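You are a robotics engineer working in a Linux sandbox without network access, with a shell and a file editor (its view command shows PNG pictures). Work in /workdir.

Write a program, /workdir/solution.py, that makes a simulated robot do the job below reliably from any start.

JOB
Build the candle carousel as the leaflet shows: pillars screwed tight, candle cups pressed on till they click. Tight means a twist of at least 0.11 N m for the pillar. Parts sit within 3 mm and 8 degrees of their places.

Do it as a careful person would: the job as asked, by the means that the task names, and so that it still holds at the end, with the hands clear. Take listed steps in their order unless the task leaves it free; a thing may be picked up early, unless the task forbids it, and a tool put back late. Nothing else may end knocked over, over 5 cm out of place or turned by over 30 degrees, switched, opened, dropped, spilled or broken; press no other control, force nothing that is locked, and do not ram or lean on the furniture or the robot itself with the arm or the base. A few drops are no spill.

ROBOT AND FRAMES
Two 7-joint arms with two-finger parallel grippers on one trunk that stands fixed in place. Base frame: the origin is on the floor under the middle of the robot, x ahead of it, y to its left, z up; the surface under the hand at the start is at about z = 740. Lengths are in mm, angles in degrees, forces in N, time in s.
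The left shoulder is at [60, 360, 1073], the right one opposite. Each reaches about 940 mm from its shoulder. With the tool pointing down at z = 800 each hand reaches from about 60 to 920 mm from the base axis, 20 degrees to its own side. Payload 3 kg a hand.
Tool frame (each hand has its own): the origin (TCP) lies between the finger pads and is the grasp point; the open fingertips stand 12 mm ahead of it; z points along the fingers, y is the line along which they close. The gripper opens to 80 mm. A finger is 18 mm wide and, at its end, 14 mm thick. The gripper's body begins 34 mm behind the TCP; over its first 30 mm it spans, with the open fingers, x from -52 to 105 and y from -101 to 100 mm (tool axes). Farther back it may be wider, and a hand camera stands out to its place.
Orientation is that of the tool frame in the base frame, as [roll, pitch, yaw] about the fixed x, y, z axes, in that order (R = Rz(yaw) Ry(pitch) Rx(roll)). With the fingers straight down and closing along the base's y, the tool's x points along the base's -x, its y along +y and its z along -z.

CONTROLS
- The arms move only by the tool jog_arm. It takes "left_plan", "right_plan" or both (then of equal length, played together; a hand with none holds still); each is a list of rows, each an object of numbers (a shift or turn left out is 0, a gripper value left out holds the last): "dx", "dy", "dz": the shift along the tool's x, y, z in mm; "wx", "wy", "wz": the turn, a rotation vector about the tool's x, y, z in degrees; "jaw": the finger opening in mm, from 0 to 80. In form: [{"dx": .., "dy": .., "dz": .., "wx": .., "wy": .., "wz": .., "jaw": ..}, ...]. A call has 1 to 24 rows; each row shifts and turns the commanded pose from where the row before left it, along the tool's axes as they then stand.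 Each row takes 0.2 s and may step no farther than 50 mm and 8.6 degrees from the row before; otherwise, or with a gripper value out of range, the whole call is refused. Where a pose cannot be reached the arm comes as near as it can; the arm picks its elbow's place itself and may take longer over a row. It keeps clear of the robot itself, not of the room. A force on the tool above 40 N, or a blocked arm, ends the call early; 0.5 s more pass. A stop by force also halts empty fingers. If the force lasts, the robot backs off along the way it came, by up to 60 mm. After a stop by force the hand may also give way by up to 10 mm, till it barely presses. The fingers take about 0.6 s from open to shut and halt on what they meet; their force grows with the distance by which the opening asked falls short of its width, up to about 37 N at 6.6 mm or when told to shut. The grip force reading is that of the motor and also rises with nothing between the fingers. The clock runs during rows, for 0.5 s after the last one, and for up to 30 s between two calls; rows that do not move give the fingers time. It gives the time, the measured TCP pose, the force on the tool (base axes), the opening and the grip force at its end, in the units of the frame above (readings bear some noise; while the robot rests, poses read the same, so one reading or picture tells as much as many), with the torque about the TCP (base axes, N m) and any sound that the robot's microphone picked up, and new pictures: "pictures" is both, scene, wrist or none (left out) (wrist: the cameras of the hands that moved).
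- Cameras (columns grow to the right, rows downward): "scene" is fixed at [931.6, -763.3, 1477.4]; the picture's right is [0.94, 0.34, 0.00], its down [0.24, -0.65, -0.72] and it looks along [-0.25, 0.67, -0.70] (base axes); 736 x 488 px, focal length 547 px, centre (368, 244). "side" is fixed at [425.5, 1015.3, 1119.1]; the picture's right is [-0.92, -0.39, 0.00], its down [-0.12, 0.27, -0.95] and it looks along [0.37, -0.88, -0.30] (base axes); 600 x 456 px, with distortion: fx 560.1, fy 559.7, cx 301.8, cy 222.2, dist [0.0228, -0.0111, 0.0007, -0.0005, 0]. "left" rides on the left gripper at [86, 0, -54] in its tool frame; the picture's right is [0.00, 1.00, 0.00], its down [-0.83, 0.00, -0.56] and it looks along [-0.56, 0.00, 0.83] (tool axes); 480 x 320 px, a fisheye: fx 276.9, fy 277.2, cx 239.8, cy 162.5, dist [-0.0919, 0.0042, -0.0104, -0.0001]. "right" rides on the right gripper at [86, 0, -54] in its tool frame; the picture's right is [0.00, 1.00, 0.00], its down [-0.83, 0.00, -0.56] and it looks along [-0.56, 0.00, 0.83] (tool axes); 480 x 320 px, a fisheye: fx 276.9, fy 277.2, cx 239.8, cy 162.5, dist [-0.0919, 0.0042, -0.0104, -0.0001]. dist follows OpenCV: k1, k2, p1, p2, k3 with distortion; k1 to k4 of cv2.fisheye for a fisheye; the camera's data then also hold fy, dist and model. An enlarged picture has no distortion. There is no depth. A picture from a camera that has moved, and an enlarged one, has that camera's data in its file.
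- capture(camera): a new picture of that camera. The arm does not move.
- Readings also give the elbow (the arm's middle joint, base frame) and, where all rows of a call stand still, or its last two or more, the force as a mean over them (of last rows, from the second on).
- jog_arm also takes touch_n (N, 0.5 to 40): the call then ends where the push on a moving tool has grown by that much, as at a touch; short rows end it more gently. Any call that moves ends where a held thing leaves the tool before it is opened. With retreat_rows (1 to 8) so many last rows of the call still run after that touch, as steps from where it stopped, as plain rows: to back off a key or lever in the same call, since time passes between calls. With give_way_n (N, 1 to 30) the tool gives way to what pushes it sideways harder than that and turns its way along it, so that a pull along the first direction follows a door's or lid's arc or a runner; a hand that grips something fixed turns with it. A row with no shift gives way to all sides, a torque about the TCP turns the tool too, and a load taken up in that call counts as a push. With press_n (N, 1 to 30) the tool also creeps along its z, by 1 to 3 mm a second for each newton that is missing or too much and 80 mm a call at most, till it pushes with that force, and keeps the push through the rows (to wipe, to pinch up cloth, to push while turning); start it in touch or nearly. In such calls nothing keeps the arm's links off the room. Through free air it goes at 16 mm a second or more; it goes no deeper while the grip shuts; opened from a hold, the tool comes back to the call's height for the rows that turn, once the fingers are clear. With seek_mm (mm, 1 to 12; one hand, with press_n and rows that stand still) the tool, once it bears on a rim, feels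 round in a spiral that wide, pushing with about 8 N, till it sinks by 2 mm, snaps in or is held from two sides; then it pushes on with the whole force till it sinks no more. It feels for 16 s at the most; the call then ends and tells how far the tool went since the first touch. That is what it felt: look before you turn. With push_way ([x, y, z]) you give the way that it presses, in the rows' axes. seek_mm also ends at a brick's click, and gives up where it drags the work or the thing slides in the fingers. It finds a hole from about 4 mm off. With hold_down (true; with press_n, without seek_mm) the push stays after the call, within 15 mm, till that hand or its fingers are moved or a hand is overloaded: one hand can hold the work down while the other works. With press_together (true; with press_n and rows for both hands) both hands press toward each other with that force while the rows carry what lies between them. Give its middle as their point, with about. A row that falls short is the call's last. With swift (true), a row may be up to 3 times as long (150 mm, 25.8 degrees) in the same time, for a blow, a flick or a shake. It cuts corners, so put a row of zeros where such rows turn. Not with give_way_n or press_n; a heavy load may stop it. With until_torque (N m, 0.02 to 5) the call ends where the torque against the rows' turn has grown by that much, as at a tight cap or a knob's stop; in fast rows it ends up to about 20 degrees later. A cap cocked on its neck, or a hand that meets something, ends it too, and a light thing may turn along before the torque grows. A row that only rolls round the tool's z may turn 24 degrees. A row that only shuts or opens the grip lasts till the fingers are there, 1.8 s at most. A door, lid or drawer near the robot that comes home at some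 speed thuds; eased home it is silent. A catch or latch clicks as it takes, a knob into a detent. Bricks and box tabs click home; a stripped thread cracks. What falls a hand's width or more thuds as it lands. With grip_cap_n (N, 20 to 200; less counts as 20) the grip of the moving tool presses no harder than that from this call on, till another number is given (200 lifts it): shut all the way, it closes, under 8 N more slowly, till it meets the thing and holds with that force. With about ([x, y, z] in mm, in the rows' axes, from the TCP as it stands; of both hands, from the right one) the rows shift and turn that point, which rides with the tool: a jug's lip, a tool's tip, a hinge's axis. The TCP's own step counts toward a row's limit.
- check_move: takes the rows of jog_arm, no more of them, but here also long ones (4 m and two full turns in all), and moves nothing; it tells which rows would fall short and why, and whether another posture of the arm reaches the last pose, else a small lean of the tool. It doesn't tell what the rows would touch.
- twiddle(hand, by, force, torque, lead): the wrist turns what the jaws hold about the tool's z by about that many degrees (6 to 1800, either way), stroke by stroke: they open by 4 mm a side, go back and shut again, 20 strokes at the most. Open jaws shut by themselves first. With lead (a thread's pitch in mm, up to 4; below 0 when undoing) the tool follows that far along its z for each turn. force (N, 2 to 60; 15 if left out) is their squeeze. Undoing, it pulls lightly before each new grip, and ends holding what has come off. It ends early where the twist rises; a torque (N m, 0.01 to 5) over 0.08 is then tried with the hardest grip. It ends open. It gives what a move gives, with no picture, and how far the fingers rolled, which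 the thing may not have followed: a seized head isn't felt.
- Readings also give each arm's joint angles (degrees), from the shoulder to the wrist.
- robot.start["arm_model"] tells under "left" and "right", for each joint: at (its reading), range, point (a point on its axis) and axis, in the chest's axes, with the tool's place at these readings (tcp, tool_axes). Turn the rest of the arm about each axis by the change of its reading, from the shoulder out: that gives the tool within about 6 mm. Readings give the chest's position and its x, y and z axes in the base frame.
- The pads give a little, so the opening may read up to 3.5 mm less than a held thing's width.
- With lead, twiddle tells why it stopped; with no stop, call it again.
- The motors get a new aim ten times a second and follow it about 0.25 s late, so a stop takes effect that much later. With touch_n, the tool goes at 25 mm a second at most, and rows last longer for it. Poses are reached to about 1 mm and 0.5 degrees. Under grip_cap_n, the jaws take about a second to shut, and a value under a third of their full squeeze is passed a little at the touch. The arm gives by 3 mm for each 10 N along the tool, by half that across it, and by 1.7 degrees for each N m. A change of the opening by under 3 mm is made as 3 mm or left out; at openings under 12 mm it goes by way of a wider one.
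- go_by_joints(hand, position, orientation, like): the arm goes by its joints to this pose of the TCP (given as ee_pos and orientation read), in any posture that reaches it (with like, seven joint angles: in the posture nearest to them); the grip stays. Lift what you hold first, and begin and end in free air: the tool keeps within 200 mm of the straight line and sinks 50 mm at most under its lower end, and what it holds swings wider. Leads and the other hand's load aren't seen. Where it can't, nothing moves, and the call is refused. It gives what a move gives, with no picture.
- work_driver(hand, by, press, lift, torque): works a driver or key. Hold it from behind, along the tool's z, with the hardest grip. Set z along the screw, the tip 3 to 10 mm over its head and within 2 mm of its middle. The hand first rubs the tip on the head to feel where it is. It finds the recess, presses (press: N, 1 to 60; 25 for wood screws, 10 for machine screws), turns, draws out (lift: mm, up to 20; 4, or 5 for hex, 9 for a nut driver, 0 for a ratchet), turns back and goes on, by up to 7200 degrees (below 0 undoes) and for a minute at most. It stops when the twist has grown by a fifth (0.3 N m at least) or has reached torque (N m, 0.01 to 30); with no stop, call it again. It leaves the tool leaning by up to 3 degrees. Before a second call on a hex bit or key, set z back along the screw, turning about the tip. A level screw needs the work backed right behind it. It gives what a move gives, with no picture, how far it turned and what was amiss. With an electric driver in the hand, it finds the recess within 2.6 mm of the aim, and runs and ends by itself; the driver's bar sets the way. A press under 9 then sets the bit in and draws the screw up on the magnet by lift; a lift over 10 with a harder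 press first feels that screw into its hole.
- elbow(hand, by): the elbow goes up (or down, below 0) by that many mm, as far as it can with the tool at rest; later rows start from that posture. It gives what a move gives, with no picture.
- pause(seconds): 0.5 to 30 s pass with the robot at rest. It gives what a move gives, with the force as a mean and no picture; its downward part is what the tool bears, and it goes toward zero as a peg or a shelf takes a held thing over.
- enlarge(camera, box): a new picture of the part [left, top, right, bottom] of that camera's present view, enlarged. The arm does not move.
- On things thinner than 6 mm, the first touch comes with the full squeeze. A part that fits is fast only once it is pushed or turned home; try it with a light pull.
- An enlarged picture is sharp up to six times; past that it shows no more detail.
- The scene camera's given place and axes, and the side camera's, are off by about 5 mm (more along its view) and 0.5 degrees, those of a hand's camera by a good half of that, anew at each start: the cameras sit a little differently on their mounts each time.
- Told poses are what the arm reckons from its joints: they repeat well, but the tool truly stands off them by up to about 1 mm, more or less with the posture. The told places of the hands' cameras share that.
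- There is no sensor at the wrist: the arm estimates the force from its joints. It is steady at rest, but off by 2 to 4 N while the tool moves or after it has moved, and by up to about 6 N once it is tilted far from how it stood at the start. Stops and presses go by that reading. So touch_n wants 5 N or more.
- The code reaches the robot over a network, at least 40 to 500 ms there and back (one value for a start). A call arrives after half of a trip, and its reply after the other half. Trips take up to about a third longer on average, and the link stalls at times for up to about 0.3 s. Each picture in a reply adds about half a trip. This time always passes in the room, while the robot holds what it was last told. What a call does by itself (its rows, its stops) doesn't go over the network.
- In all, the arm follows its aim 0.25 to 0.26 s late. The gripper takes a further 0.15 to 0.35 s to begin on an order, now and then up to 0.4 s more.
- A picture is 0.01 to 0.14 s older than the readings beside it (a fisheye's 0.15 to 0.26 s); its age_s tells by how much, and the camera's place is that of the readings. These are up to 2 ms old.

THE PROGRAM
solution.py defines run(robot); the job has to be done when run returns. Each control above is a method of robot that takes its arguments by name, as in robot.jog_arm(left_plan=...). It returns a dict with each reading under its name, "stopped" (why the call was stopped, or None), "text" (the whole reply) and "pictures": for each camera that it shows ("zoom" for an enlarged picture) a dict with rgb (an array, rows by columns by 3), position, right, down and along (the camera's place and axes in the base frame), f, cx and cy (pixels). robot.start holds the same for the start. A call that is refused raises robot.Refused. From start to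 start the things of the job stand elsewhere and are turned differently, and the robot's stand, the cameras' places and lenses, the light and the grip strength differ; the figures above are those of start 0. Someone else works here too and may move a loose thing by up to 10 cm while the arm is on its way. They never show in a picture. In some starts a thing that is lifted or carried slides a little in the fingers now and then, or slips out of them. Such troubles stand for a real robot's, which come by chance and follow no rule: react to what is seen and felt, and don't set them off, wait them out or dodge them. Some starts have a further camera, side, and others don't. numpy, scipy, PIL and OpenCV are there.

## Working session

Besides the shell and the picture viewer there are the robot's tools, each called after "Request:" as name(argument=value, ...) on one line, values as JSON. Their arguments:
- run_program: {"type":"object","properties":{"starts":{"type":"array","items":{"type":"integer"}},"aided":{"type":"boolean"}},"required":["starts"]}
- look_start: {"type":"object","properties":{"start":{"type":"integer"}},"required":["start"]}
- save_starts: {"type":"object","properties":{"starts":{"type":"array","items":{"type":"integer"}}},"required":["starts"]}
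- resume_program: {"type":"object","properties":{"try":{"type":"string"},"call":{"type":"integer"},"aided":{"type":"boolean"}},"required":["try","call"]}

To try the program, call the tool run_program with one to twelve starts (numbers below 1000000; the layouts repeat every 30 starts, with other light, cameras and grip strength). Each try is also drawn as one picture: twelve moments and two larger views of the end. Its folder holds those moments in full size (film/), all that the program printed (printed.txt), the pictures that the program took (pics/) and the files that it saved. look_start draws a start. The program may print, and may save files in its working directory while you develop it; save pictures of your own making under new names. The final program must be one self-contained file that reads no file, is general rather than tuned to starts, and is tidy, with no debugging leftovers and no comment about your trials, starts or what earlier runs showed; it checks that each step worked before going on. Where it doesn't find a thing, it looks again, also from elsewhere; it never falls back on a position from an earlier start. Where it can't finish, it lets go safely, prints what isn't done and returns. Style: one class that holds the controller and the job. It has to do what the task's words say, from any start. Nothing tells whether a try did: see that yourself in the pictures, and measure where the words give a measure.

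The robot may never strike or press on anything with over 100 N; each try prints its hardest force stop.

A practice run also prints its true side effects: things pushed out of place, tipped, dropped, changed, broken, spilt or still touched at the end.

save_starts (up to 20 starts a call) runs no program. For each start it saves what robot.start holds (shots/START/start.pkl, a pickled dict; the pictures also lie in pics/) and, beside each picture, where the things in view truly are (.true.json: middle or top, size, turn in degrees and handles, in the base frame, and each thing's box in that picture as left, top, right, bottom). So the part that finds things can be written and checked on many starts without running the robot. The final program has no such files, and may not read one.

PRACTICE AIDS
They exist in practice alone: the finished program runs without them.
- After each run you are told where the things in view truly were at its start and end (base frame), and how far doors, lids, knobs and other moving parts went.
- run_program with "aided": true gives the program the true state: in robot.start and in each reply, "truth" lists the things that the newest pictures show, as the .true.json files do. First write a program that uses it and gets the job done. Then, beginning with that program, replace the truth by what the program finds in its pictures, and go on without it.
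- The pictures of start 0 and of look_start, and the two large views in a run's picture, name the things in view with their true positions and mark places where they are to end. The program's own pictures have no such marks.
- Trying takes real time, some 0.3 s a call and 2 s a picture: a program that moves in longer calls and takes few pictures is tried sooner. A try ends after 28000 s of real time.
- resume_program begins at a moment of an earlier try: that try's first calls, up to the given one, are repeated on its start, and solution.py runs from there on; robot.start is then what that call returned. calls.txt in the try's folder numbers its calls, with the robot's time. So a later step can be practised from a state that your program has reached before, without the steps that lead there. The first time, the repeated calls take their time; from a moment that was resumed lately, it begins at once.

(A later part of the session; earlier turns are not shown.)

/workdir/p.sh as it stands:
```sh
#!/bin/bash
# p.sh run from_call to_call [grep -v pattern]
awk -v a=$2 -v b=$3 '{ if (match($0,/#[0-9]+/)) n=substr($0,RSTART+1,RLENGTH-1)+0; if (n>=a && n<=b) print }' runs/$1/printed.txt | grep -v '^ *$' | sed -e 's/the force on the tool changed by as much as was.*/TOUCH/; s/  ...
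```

Request:
run_program(starts=[120,160,137,146], aided=true)

```text
start 120: the program ran to its end; ended at 681 s after 198 calls; force stops 0; side effects: carousel tree on the floor; picture: runs/026_start120/film.png
truly, at the start (base frame, mm): carousel base middle [673.0, -16.0, 761.0], turned 176.0 degrees; carousel platter middle [708.0, 209.0, 825.0], turned 103.0 degrees; dog figure middle [706.0, -363.0, 763.0], turned 32.0 degrees; doghouse figure middle [859.0, -418.0, 762.0], turned 158.0 degrees; fir tree figure middle [706.0, -300.0, 766.0], turned -66.0 degrees; crossbeam middle [650.0, 417.0, 746.0], turned -113.0 degrees; fan wheel middle [837.0, 426.0, 765.0], turned -32.0 degrees; red candle middle [787.0, -199.0, 786.0], turned -94.0 degrees; red candle middle [785.0, -241.0, 786.0], turned -94.0 degrees; red candle middle [782.0, -282.0, 786.0], turned -94.0 degrees; red candle middle [779.0, -324.0, 786.0], turned -94.0 degrees; pillar middle [776.0, -372.0, 819.0], turned -4.0 degrees; pillar middle [773.0, -422.0, 819.0], turned -4.0 degrees; candle cup middle [697.0, -230.0, 754.0], turned 150.0 degrees; candle cup middle [620.0, -188.0, 754.0], turned 42.0 degrees; candle cup middle [579.0, -253.0, 754.0], turned 61.0 degrees
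truly, at the end (base frame, mm): carousel base middle [673.0, -16.0, 761.0], turned 176.0 degrees; carousel platter middle [708.0, 209.0, 825.0], turned 103.0 degrees; dog figure middle [613.0, -545.0, 763.0], turned 120.0 degrees; doghouse figure middle [859.0, -418.0, 762.0], turned 158.0 degrees; fir tree figure middle [98.0, -876.0, 10.0], turned -119.0 degrees; crossbeam middle [650.0, 417.0, 746.0], turned -113.0 degrees; fan wheel middle [837.0, 426.0, 765.0], turned -32.0 degrees; red candle middle [788.0, -199.0, 786.0], turned -94.0 degrees; red candle middle [785.0, -241.0, 786.0], turned -94.0 degrees; red candle middle [782.0, -283.0, 786.0], turned -94.0 degrees; red candle middle [780.0, -324.0, 786.0], turned -94.0 degrees; pillar middle [777.0, -372.0, 819.0], turned -4.0 degrees; pillar middle [773.0, -422.0, 819.0], turned -4.0 degrees; candle cup middle [697.0, -230.0, 754.0], turned 150.0 degrees; candle cup middle [620.0, -188.0, 754.0], turned 42.0 degrees; candle cup middle [579.0, -253.0, 754.0], turned 61.0 degrees

start 160: the program ran to its end; ended at 1419 s after 490 calls; force stops 0; side effects: none; picture: runs/026_start160/film.png
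truly, at the start (base frame, mm): carousel base middle [756.0, -41.0, 761.0], turned -91.0 degrees; carousel platter middle [824.0, 160.0, 825.0], turned -179.0 degrees; dog figure middle [651.0, -311.0, 763.0], turned -12.0 degrees; doghouse figure middle [671.0, 101.0, 762.0], turned 7.0 degrees; fir tree figure middle [581.0, -204.0, 766.0], turned 155.0 degrees; crossbeam middle [597.0, 333.0, 746.0], turned -91.0 degrees; fan wheel middle [750.0, 419.0, 765.0], turned 62.0 degrees; red candle middle [875.0, -262.0, 786.0], turned -99.0 degrees; red candle middle [869.0, -304.0, 786.0], turned -99.0 degrees; red candle middle [863.0, -346.0, 786.0], turned -99.0 degrees; red candle middle [856.0, -387.0, 786.0], turned -99.0 degrees; pillar middle [849.0, -434.0, 819.0], turned -9.0 degrees; pillar middle [842.0, -484.0, 819.0], turned -9.0 degrees; candle cup middle [726.0, -407.0, 754.0], turned -128.0 degrees; candle cup middle [760.0, -198.0, 754.0], turned 143.0 degrees; candle cup middle [618.0, -454.0, 754.0], turned -18.0 degrees
truly, at the end (base frame, mm): carousel base middle [756.0, -41.0, 761.0], turned -91.0 degrees; carousel platter middle [824.0, 160.0, 825.0], turned -179.0 degrees; dog figure middle [651.0, -311.0, 763.0], turned -12.0 degrees; doghouse figure middle [671.0, 101.0, 762.0], turned 7.0 degrees; fir tree figure middle [581.0, -204.0, 766.0], turned 155.0 degrees; crossbeam middle [597.0, 333.0, 746.0], turned -91.0 degrees; fan wheel middle [750.0, 419.0, 765.0], turned 62.0 degrees; red candle middle [875.0, -262.0, 786.0], turned -99.0 degrees; red candle middle [624.0, -669.0, 747.0], turned 165.0 degrees; red candle middle [863.0, -346.0, 786.0], turned -99.0 degrees; red candle middle [857.0, -387.0, 786.0], turned -99.0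 degrees; pillar middle [850.0, -435.0, 819.0], turned -9.0 degrees; pillar middle [728.0, -626.0, 811.0], turned -20.0 degrees; candle cup middle [726.0, -407.0, 754.0], turned -128.0 degrees; candle cup middle [649.0, -558.0, 754.0], turned 114.0 degrees; candle cup middle [618.0, -454.0, 754.0], turned -18.0 degrees

start 137: the program ran to its end; ended at 812 s after 274 calls; force stops 0; side effects: none; picture: runs/026_start137/film.png
truly, at the start (base frame, mm): carousel base middle [761.0, 9.0, 761.0], turned -81.0 degrees; carousel platter middle [660.0, 205.0, 825.0], turned 92.0 degrees; dog figure middle [629.0, -219.0, 763.0], turned 34.0 degrees; doghouse figure middle [688.0, -257.0, 762.0], turned 5.0 degrees; fir tree figure middle [679.0, -495.0, 766.0], turned 31.0 degrees; crossbeam middle [638.0, 364.0, 746.0], turned -63.0 degrees; fan wheel middle [866.0, 400.0, 765.0], turned 73.0 degrees; red candle middle [789.0, -178.0, 786.0], turned -90.0 degrees; red candle middle [789.0, -220.0, 786.0], turned -90.0 degrees; red candle middle [789.0, -262.0, 786.0], turned -90.0 degrees; red candle middle [789.0, -304.0, 786.0], turned -90.0 degrees; pillar middle [789.0, -352.0, 819.0], turned 0.0 degrees; pillar middle [789.0, -402.0, 819.0], turned 0.0 degrees; candle cup middle [571.0, 86.0, 754.0], turned 96.0 degrees; candle cup middle [627.0, -413.0, 754.0], turned -155.0 degrees; candle cup middle [852.0, -293.0, 754.0], turned -86.0 degrees
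truly, at the end (base frame, mm): carousel base middle [761.0, 9.0, 761.0], turned -81.0 degrees; carousel platter middle [609.0, 210.0, 825.0], turned 92.0 degrees; dog figure middle [629.0, -219.0, 763.0], turned 34.0 degrees; doghouse figure middle [688.0, -257.0, 762.0], turned 5.0 degrees; fir tree figure middle [679.0, -495.0, 766.0], turned 31.0 degrees; crossbeam middle [638.0, 364.0, 746.0], turned -63.0 degrees; fan wheel middle [867.0, 400.0, 765.0], turned 73.0 degrees; red candle middle [789.0, -178.0, 786.0], turned -90.0 degrees; red candle middle [789.0, -220.0, 786.0], turned -90.0 degrees; red candle middle [789.0, -262.0, 786.0], turned -90.0 degrees; red candle middle [789.0, -304.0, 786.0], turned -90.0 degrees; pillar middle [888.0, -370.0, 750.0], turned -129.0 degrees; pillar middle [634.0, -588.0, 811.0], turned -15.0 degrees; candle cup middle [571.0, 86.0, 754.0], turned 96.0 degrees; candle cup middle [627.0, -413.0, 754.0], turned -155.0 degrees; candle cup middle [852.0, -293.0, 754.0], turned -85.0 degrees

start 146: the program ran to its end; ended at 1161 s after 333 calls; force stops 1, the hardest at 40 N; side effects: carousel platter on the floor; picture: runs/026_start146/film.png
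truly, at the start (base frame, mm): carousel base middle [719.0, 139.0, 761.0], turned -88.0 degrees; carousel platter middle [604.0, 353.0, 825.0], turned 48.0 degrees; dog figure middle [569.0, -247.0, 763.0], turned 144.0 degrees; doghouse figure middle [727.0, -231.0, 762.0], turned -172.0 degrees; fir tree figure middle [697.0, -117.0, 766.0], turned 40.0 degrees; crossbeam middle [616.0, 567.0, 746.0], turned -123.0 degrees; fan wheel middle [829.0, 454.0, 765.0], turned -107.0 degrees; red candle middle [881.0, -90.0, 786.0], turned -110.0 degrees; red candle middle [866.0, -129.0, 786.0], turned -110.0 degrees; red candle middle [851.0, -169.0, 786.0], turned -110.0 degrees; red candle middle [837.0, -208.0, 786.0], turned -110.0 degrees; pillar middle [820.0, -253.0, 819.0], turned -20.0 degrees; pillar middle [802.0, -300.0, 819.0], turned -20.0 degrees; candle cup middle [759.0, -388.0, 754.0], turned -121.0 degrees; candle cup middle [708.0, -329.0, 754.0], turned -54.0 degrees; candle cup middle [559.0, -82.0, 754.0], turned -148.0 degrees
truly, at the end (base frame, mm): carousel base middle [719.0, 139.0, 761.0], turned -88.0 degrees; carousel platter middle [664.0, 21.0, 27.0], turned 0.0 degrees; dog figure middle [624.0, -445.0, 763.0], turned 150.0 degrees; doghouse figure middle [727.0, -231.0, 762.0], turned -172.0 degrees; fir tree figure middle [697.0, -117.0, 766.0], turned 40.0 degrees; crossbeam middle [616.0, 567.0, 746.0], turned -123.0 degrees; fan wheel middle [829.0, 454.0, 765.0], turned -107.0 degrees; red candle middle [881.0, -90.0, 786.0], turned -110.0 degrees; red candle middle [866.0, -129.0, 786.0], turned -110.0 degrees; red candle middle [851.0, -169.0, 786.0], turned -110.0 degrees; red candle middle [837.0, -208.0, 786.0],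 turned -110.0 degrees; pillar middle [820.0, -253.0, 819.0], turned -20.0 degrees; pillar middle [802.0, -301.0, 819.0], turned -21.0 degrees; candle cup middle [746.0, -396.0, 754.0], turned -145.0 degrees; candle cup middle [708.0, -329.0, 754.0], turned -54.0 degrees; candle cup middle [559.0, -82.0, 754.0], turned -148.0 degrees
```

```bash
cd /workdir; for k in 120 160 137 146; do echo == $k; W=150 ./p.sh 026_start$k 22 900 'glide\|fit \|#[0-9]* right\|#[0-9]* left\|HELD\|opening\|STUDS\|release\|===== work' | cut -c1-130; done
```

```text
== 120
#35 t94 !!!!! the tree has slipped out of the fingers
#49 t130 FOUND tree (761.6 -325.8 753.0 | -5.7 l95.0) seen 0.43 err 7.8 -4.2 0.8
#54 t157 FOUND tree (709.7 -303.6 753.0 | 139.3 l95.0) seen 0.71 err 1.3 -1.5 0.8
#57 t167 FOUND tree (709.5 -302.9 753.0 | 136.7 l95.0) seen 0.81 err 0.4 -1.6 0.8
#58 t167 TRUE [('ee figure', [728.0, -319.0, 750.0], 97)]
#58 t167 PICK dog right score 14.9 az -148 tilt -30 (703.3 -365.7 740.0 | 32.2 l0.0)
#70 t207 touch -0.4 off [-1.3 -1.4] [ 0.7 -0.1] az -60
#73 t211 PICK tree right score 0.0 az 158 tilt -20 (708.8 -302.6 754.3 | 144.1 l97.3)
#82 t236 !!!!! the right hand was stopped on its way: stopped in row 10: the held thing left the tool; the commanded pose is now t
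#95 t271 !!!!! the tree is not to be seen
#107 t320 !!!!! the tree is not to be seen
#119 t367 !!!!! the tree is not to be seen
#131 t424 !!!!! the tree is not to be seen
#131 t424 ===== drophouse cpu 124
#131 t424 no plan house
#131 t424 ===== dropdog cpu 124
#131 t424 PICK dog right score 19.1 az -150 tilt 0 (612.6 -548.1 740.0 | 120.2 l0.0)
#137 t452 !!!!! the tree is no longer where it was
#150 t488 !!!!! the tree is not to be seen
#162 t535 !!!!! the tree is not to be seen
#174 t587 !!!!! the tree is not to be seen
#186 t634 !!!!! the tree is not to be seen
#198 t681 !!!!! the tree is not to be seen
#198 t681 ===== end cpu 188
== 160
#46 t120 TRUE [('ed candle', [749.0, -240.0, 1018.0], 44)]
#46 t120 PICK candle right score 0.0 az 179 tilt -31 (780.1 -240.3 991.4 | 41.7 l50.1)
#52 t142 !!!!! the candle is not where it was
#57 t156 touch -2.1 off [ 0.5 -0.4] [ 0.3 -0.7] az -119
#69 t189 FOUND candle (694.0 -238.9 746.5 | -0.8 l90.0) seen 0.88 err 6.5 0.4 -0.5
#74 t210 FOUND candle (696.0 -240.0 746.5 | -1.0 l90.0) seen 0.79 err 8.5 -0.8 -0.5
#77 t217 FOUND candle (696.6 -239.8 746.5 | -0.9 l90.0) seen 0.88 err 9.1 -0.6 -0.5
#78 t217 TRUE [('ed candle', [729.0, -240.0, 747.0], 90)]
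#78 t217 PICK cup right score 19.4 az -120 tilt 0 (761.3 -198.5 740.0 | 0.2 l0.0)
#89 t248 touch -0.2 off [-0.5 -0.1] [-1.1 -0.7] az -150
#91 t252 PICK candle right score 0.0 az -178 tilt 0 (698.1 -241.9 748.9 | -120.6 l93.3)
#102 t275 touch -2.1 off [2. 0.5] [0.3 0.2] az -105
#115 t310 FOUND candle (740.3 -336.5 750.5 | -48.1 l93.3) seen 0.88 err 2.5 6.4 2.1
#119 t330 FOUND candle (759.5 -267.5 746.5 | -105.3 l90.0) seen 0.80 err -0.4 -4.6 0.5
#122 t337 FOUND candle (760.0 -267.8 746.5 | -105.2 l90.0) seen 0.89 err 0.1 -4.8 0.5
#123 t337 TRUE [('ed candle', [749.0, -303.0, 746.0], 90)]
#123 t337 PICK candle right score 0.0 az -105 tilt 25 (760.2 -267.1 745.1 | -171.6 l89.5)
#129 t353 !!!!! the right hand was stopped on its way: stopped in row 5: the held thing left the tool; the commanded pose is now t
#143 t392 FOUND candle (762.1 -269.7 745.1 | -171.9 l89.5) seen 0.91 err 0.0 -3.7 -1.5
#147 t411 FOUND candle (763.0 -270.2 745.1 | -172.3 l89.5) seen 0.80 err 0.7 -4.1 -1.5
#150 t419 FOUND candle (762.5 -269.9 745.1 | -171.7 l89.5) seen 0.89 err 0.6 -4.0 -1.5
#151 t419 TRUE [('ed candle', [751.0, -306.0, 747.0], 90)]
#151 t419 PICK candle right score 0.0 az -105 tilt 25 (762.5 -269.9 745.5 | -38.8 l89.6)
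#154 t429 !!!!! the candle is no longer where it was
#168 t465 FOUND candle (753.5 -385.1 746.5 | 11.4 l90.0) seen 0.87 err 9.2 1.1 -0.5
#172 t488 FOUND candle (822.5 -372.1 746.5 | -170.0 l90.0) seen 0.80 err -3.3 -1.3 -0.5
#176 t498 FOUND candle (822.8 -372.1 746.5 | -169.8 l90.0) seen 0.89 err -3.1 -1.4 -0.5
#177 t498 TRUE [('ed candle', [785.0, -378.0, 747.0], 90)]
#177 t498 PICK candle right score 0.0 az -170 tilt -0 (823.1 -371.8 745.9 | -101.4 l89.8)
#189 t528 touch -1.4 off [0.6 0.2] [ 0.6 -0.9] az -105
#191 t532 ===== droppillar cpu 121
#191 t532 PICK pillar right score 18.6 az -144 tilt -10 (842.4 -484.5 748.0 | -98.9 l0.0)
#214 t592 FOUND candle (634.1 -628.4 746.5 | -37.2 l89.8) seen 0.89 err -1.1 -4.4 0.6
#219 t617 FOUND candle (634.3 -629.6 746.5 | -37.0 l89.8) seen 0.66 err -0.7 -5.6 0.6
#223 t628 !!!!! the right hand does not reach its goal
#229 t641 touch -0.0 off [ 1. -0.1] [-0.2 -0.4] az -166
#245 t687 FOUND pillar (728.1 -628.0 740.0 | -0.1 l0.0) seen 0.80 err 0.1 -2.0 0.5
#250 t712 FOUND pillar (728.6 -626.7 740.0 | -0.5 l0.0) seen 0.80 err 0.6 -0.7 0.5
#254 t722 FOUND pillar (729.1 -626.9 740.0 | -0.9 l0.0) seen 0.89 err 1.1 -0.9 0.5
#257 t731 FOUND candle (635.1 -629.0 746.5 | -37.6 l89.8) seen 0.80 err -0.4 -4.9 0.6
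#260 t740 FOUND candle (635.2 -628.9 746.5 | -37.3 l89.8) seen 0.89 err -0.1 -4.8 0.6
#261 t740 TRUE [('ed candle', [624.0, -664.0, 746.0], 90)]
#261 t740 PICK candle right score 0.0 az 74 tilt 50 (635.7 -628.4 745.6 | -18.8 l89.7)
#274 t775 touch -0.1 off [2.5 0.3] [-0.4 0.3] az -135
#289 t820 FOUND candle (619.4 -666.0 740.0 | -0.6 l0.0) seen 0.85 err -0.6 0.0 3.5
#294 t843 FOUND candle (621.1 -666.1 740.0 | -0.3 l0.0) seen 0.79 err 1.1 -0.1 3.5
#297 t851 FOUND candle (621.2 -666.0 740.0 | 0.1 l0.0) seen 0.88 err 1.2 0.0 3.5
#298 t851 TRUE
#298 t851 ===== dropcandle cpu 178
#298 t851 PICK candle right score 19.4 az -165 tilt -0 (621.2 -666.0 740.0 | 0.1 l0.0)
#309 t874 !!!!! the candle has slipped out of the fingers
#324 t919 FOUND candle (683.8 -647.1 746.5 | -163.2 l90.0) seen 0.87 err -6.0 -3.1 -0.5
#329 t943 FOUND candle (615.1 -667.9 746.5 | 16.3 l90.0) seen 0.80 err 5.0 -0.3 -0.5
#332 t952 FOUND candle (615.3 -668.2 746.5 | 16.5 l90.0) seen 0.89 err 5.1 -0.4 -0.5
#333 t952 TRUE [('ed candle', [650.0, -656.0, 747.0], 90)]
#333 t952 PICK candle right score 0.0 az -164 tilt -20 (615.1 -667.8 746.0 | -70.7 l89.8)
#344 t982 touch -0.6 off [ 1. -0.5] [0.2 0.7] az -105
#360 t1030 FOUND candle (606.6 -705.4 746.5 | -12.4 l89.8) seen 0.89 err 0.5 4.7 -0.4
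#365 t1054 FOUND candle (607.3 -707.5 746.5 | -12.5 l89.8) seen 0.80 err 1.2 2.5 -0.4
#368 t1063 FOUND candle (607.3 -707.6 746.5 | -12.7 l89.8) seen 0.89 err 1.4 2.4 -0.4
#369 t1063 TRUE [('ed candle', [617.0, -670.0, 747.0], 90)]
#369 t1063 PICK candle right score 0.0 az -105 tilt -20 (607.6 -707.2 745.6 | -12.3 l89.5)
#380 t1092 touch -0.9 off [-0.3 -0.3] [ 0. -0.] az -105
#395 t1138 FOUND candle (603.7 -706.8 746.5 | -11.9 l89.5) seen 0.89 err 1.5 4.3 -0.2
#400 t1162 FOUND candle (604.2 -708.9 746.5 | -11.6 l89.5) seen 0.80 err 1.8 2.3 -0.2
#403 t1170 FOUND candle (604.3 -708.7 746.5 | -11.9 l89.5) seen 0.89 err 2.0 2.4 -0.2
#404 t1170 TRUE [('ed candle', [613.0, -671.0, 747.0], 90)]
#404 t1170 PICK candle right score 0.0 az -105 tilt -20 (604.6 -708.5 746.1 | -12.6 l89.6)
#415 t1199 touch -1.7 off [-1. 0.3] [ 0.1 -0.4] az -105
#430 t1244 FOUND candle (603.0 -710.7 746.5 | -12.0 l89.6) seen 0.89 err 1.3 4.6 -0.2
#435 t1269 FOUND candle (603.2 -712.7 746.5 | -11.7 l89.6) seen 0.80 err 1.2 2.5 -0.2
#438 t1276 FOUND candle (603.7 -712.7 746.5 | -11.6 l89.6) seen 0.89 err 1.7 2.6 -0.2
#439 t1276 TRUE [('ed candle', [612.0, -675.0, 747.0], 90)]
#439 t1276 PICK candle right score 0.0 az -104 tilt -20 (604.3 -712.2 744.9 | -10.9 l89.3)
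#450 t1305 touch -1.2 off [0.8 0.5] [0.5 0.5] az -105
#466 t1353 FOUND candle (606.4 -706.4 746.5 | -11.8 l89.3) seen 0.89 err 1.1 3.7 0.0
#472 t1379 FOUND candle (607.1 -708.5 746.5 | -11.4 l89.3) seen 0.80 err 1.5 1.7 0.0
#475 t1386 FOUND candle (607.5 -708.1 746.5 | 75.1 l90.0) seen 0.89 err 2.2 2.0 -0.5
#476 t1386 TRUE [('ed candle', [616.0, -670.0, 747.0], 90)]
#476 t1386 PICK candle right score 0.0 az -105 tilt -20 (607.8 -708.0 745.2 | 6.9 l89.3)
#488 t1416 touch -1.3 off [0. 1.2] [ 0.6 -0.3] az -105
#490 t1419 ===== end cpu 282
== 137
#27 t76 !!!!! the platter is no longer where it was
#40 t112 FOUND platter (610.2 210.3 740.0 | 9.5 l0.0) seen 0.91 err 1.2 0.3 0.0 yaw 37.5
#45 t134 FOUND platter (610.0 209.1 740.0 | -29.9 l0.0) seen 0.80 err 1.0 -0.9 -0.0 yaw -1.9
#48 t143 FOUND platter (611.1 210.0 740.0 | -28.0 l0.0) seen 0.88 err 2.1 0.0 -0.0 yaw 0.0
#49 t143 TRUE
#49 t143 ===== dropfan cpu 54
#49 t143 PICK fan left score 18.6 az 178 tilt -10 (866.9 400.4 740.0 | 28.4 l0.0)
#62 t180 !!!!! the fan has slipped out of the fingers
#76 t220 FOUND fan (866.8 400.8 740.0 | 28.3 l0.0) seen 0.86 err -0.2 0.8 0.0 yaw 0.3
#77 t220 TRUE
#77 t220 ===== dropbeam cpu 66
#77 t220 PICK beam left score 19.1 az 117 tilt 0 (638.5 364.5 740.0 | 116.9 l0.0)
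#90 t254 !!!!! the beam has slipped out of the fingers
#105 t293 FOUND beam (638.0 364.5 740.0 | 117.3 l0.0) seen 0.81 err 0.0 0.5 -0.0 yaw 0.3
#105 t293 TRUE
#105 t293 ===== droppillar cpu 79
#105 t293 PICK pillar right score 19.4 az -120 tilt 0 (789.7 -349.0 748.0 | -90.3 l0.0)
#118 t327 !!!!! the pillar has slipped out of the fingers
#132 t364 FOUND pillar (845.0 -422.7 751.0 | 51.3 l90.0) seen 0.85 err 1.6 3.2 1.0
#137 t386 FOUND pillar (843.9 -426.7 751.0 | 51.4 l90.0) seen 0.73 err 0.4 -0.8 1.0
#140 t396 FOUND pillar (844.4 -426.4 751.0 | 51.0 l90.0) seen 0.85 err 1.5 -0.9 1.0
#141 t396 TRUE [('pillar', [888.0, -370.0, 750.0], 91)]
#141 t396 PICK pillar right score 19.4 az -135 tilt 0 (790.0 -400.3 748.0 | -90.1 l0.0)
#152 t428 touch -0.0 off [-1.4 -0.3] [-0.4 0.4] az -150
#154 t431 PICK pillar right score 0.0 az 51 tilt 50 (844.5 -425.9 751.4 | 168.4 l90.6)
#159 t447 !!!!! the right hand was stopped on its way: stopped in row 8: TOUCH
#172 t484 FOUND pillar (844.8 -423.3 751.4 | 168.6 l90.6) seen 0.84 err 1.8 2.2 0.6
#177 t507 FOUND pillar (843.0 -425.7 751.4 | 168.4 l90.6) seen 0.80 err 0.2 -0.3 0.6
#180 t516 FOUND pillar (844.1 -425.7 751.4 | 168.5 l90.6) seen 0.89 err 1.1 -0.2 0.6
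#181 t516 TRUE [('pillar', [888.0, -370.0, 750.0], 91)]
#181 t516 PICK pillar right score 0.0 az 51 tilt 50 (844.1 -425.4 751.1 | -114.9 l90.8)
#186 t536 !!!!! the right hand was stopped on its way: stopped in row 8: TOUCH
#202 t577 FOUND pillar (844.8 -422.7 751.0 | 51.1 l90.0) seen 0.81 err 1.7 2.9 1.0
#207 t600 FOUND pillar (843.3 -425.6 751.0 | 51.2 l90.0) seen 0.80 err 0.0 0.1 1.0
#210 t608 FOUND pillar (844.3 -425.7 751.0 | 51.1 l90.0) seen 0.89 err 1.2 -0.1 1.0
#211 t608 TRUE [('pillar', [888.0, -370.0, 750.0], 91)]
#211 t608 PICK pillar right score 0.0 az 51 tilt 50 (844.5 -425.3 750.6 | -84.8 l90.6)
#216 t629 !!!!! the right hand was stopped on its way: stopped in row 8: TOUCH
#231 t668 FOUND pillar (845.7 -422.7 750.6 | -84.5 l90.6) seen 0.86 err 2.5 2.0 -0.2
#235 t689 FOUND pillar (843.9 -425.9 750.6 | -84.8 l90.6) seen 0.79 err 1.0 -1.4 -0.2
#238 t696 FOUND pillar (844.6 -425.3 750.6 | -84.8 l90.6) seen 0.88 err 1.7 -0.8 -0.2
#239 t696 TRUE [('pillar', [888.0, -369.0, 750.0], 91)]
#239 t696 PICK pillar right score 0.0 az 51 tilt 50 (844.6 -425.2 750.6 | 148.4 l90.6)
#244 t717 !!!!! the right hand was stopped on its way: stopped in row 8: TOUCH
#259 t762 FOUND pillar (845.5 -422.4 750.6 | 148.6 l90.6) seen 0.81 err 2.4 2.2 -0.1
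#263 t782 FOUND pillar (843.7 -425.8 750.6 | 148.5 l90.6) seen 0.80 err 0.7 -1.3 -0.1
#266 t789 FOUND pillar (844.8 -425.3 750.6 | 148.5 l90.6) seen 0.89 err 1.8 -0.8 -0.1
#267 t789 TRUE [('pillar', [888.0, -369.0, 750.0], 91)]
#267 t789 PICK pillar right score 0.0 az 51 tilt 50 (844.9 -425.0 750.4 | 148.5 l90.8)
#272 t808 !!!!! the right hand was stopped on its way: stopped in row 8: TOUCH
#274 t811 ===== end cpu 178
== 146
#35 t82 !!!!! the dog has slipped out of the fingers
#50 t118 FOUND dog (558.7 -277.6 751.6 | -164.1 l94.0) seen 0.72 err -0.8 0.3 0.9 yaw 0.9
#55 t155 FOUND dog (558.3 -276.8 751.6 | -163.8 l94.0) seen 0.68 err -1.1 1.1 0.9 yaw 1.2
#58 t171 FOUND dog (558.2 -277.1 751.6 | -165.3 l94.0) seen 0.79 err -1.8 0.7 0.9 yaw -0.3
#59 t171 TRUE [('og figure', [564.0, -301.0, 749.0], 97)]
#59 t171 PICK dog left score 0.0 az 106 tilt -20 (558.4 -276.7 751.8 | -164.4 l98.2)
#70 t218 touch -2.9 off [ 1.1 -0.6] [ 0.4 -0. ] az 88
#84 t255 FOUND dog (598.8 -192.4 754.7 | -174.6 l98.2) seen 0.66 err -1.1 0.2 2.4 yaw -0.6
#89 t288 FOUND dog (600.4 -188.0 754.7 | -174.9 l98.2) seen 0.68 err 0.5 4.6 2.4 yaw -0.9
#92 t304 FOUND dog (598.9 -191.4 751.6 | -175.6 l94.0) seen 0.76 err -1.3 1.1 0.9 yaw -1.6
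#93 t304 TRUE [('og figure', [600.0, -216.0, 749.0], 97)]
#93 t304 PICK dog right score 0.0 az 96 tilt 42 (598.9 -191.1 751.8 | -174.2 l98.1)
#108 t362 touch -0.3 off [-1.2 0.4] [ 0.1 -0.4] az -105
#122 t400 FOUND dog (624.6 -417.4 755.0 | 59.1 l106.0) seen 0.71 err -0.5 1.5 0.4 yaw 2.1
#127 t434 FOUND dog (625.2 -416.5 755.0 | 57.2 l106.0) seen 0.73 err 0.7 1.9 0.4 yaw 0.2
#130 t450 FOUND dog (625.1 -416.5 755.0 | 57.2 l106.0) seen 0.77 err 0.6 2.0 0.4 yaw 0.2
#131 t450 TRUE [('og figure', [637.0, -399.0, 750.0], 108)]
#131 t450 PICK dog right score 0.0 az -121 tilt 42 (625.0 -417.2 756.3 | 54.0 l109.6)
#143 t496 touch 0.1 off [0.6 1.8] [ 0.5 -0.2] az -105
#157 t533 FOUND dog (607.1 -454.2 751.6 | -60.5 l94.0) seen 0.69 err -1.3 0.6 0.9 yaw 0.5
#162 t565 FOUND dog (607.7 -454.8 751.6 | -59.1 l94.0) seen 0.71 err -0.4 -0.5 0.9 yaw 1.9
#165 t580 FOUND dog (607.8 -454.1 751.6 | -58.5 l94.0) seen 0.79 err -0.1 -0.1 0.9 yaw 2.5
#166 t580 TRUE [('og figure', [589.0, -468.0, 749.0], 97)]
#166 t580 PICK dog right score 0.0 az -149 tilt 25 (607.9 -454.4 752.1 | -59.3 l94.5)
#177 t624 touch -2.4 off [0.3 0.7] [0.2 0.3] az -105
#189 t657 FOUND dog (625.3 -432.1 751.8 | -17.5 l94.5) seen 0.76 err -0.8 0.9 1.0 yaw 0.5
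#194 t692 FOUND dog (626.5 -434.2 751.8 | -19.0 l94.5) seen 0.67 err -0.2 -1.0 1.0 yaw -1.0
#197 t706 FOUND dog (626.2 -433.1 751.8 | -17.2 l94.5) seen 0.80 err 0.2 -0.0 1.0 yaw 0.8
#198 t706 TRUE [('og figure', [621.0, -456.0, 749.0], 97)]
#198 t706 PICK dog right score 0.0 az 72 tilt 50 (626.9 -432.8 751.8 | -18.4 l95.7)
#212 t761 touch -0.0 off [0.1 3.6] [0.6 0.4] az -120
#215 t766 ===== dropcup cpu 319
#215 t766 PICK cup right score 19.4 az -135 tilt 0 (758.1 -386.4 740.0 | -0.2 l0.0)
#226 t786 !!!!! the cup has slipped out of the fingers
#241 t823 FOUND cup (744.1 -395.2 740.0 | -0.2 l0.0) seen 0.84 err -1.9 0.8 -0.0
#241 t823 FOUND dog (625.8 -446.8 740.0 | 149.6 l0.0) seen 0.59 err 0.1 -0.8 0.5 yaw -0.4
#246 t862 FOUND cup (746.3 -396.3 740.0 | -0.4 l0.0) seen 0.72 err 0.3 -0.3 -0.0
#249 t870 FOUND cup (746.3 -395.9 740.0 | 0.1 l0.0) seen 0.79 err 0.3 0.1 -0.0
#252 t878 FOUND dog (626.0 -444.9 740.0 | 152.2 l0.0) seen 0.73 err 0.2 1.1 0.5 yaw 2.2
#255 t894 FOUND dog (625.9 -444.5 740.0 | 151.6 l0.0) seen 0.79 err 0.1 1.5 0.5 yaw 1.6
#256 t894 TRUE
#256 t894 ===== dropplatter cpu 398
#256 t894 PICK platter left score 19.4 az 137 tilt 0 (602.0 353.3 740.0 | 47.1 l0.0)
#270 t949 !!!!! the platter has slipped out of the fingers
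#285 t985 !!!!! the platter is not to be seen
#297 t1032 !!!!! the platter is not to be seen
#309 t1073 !!!!! the platter is not to be seen
#321 t1114 !!!!! the platter is not to be seen
#333 t1161 !!!!! the platter is not to be seen
#333 t1161 ===== end cpu 445
```

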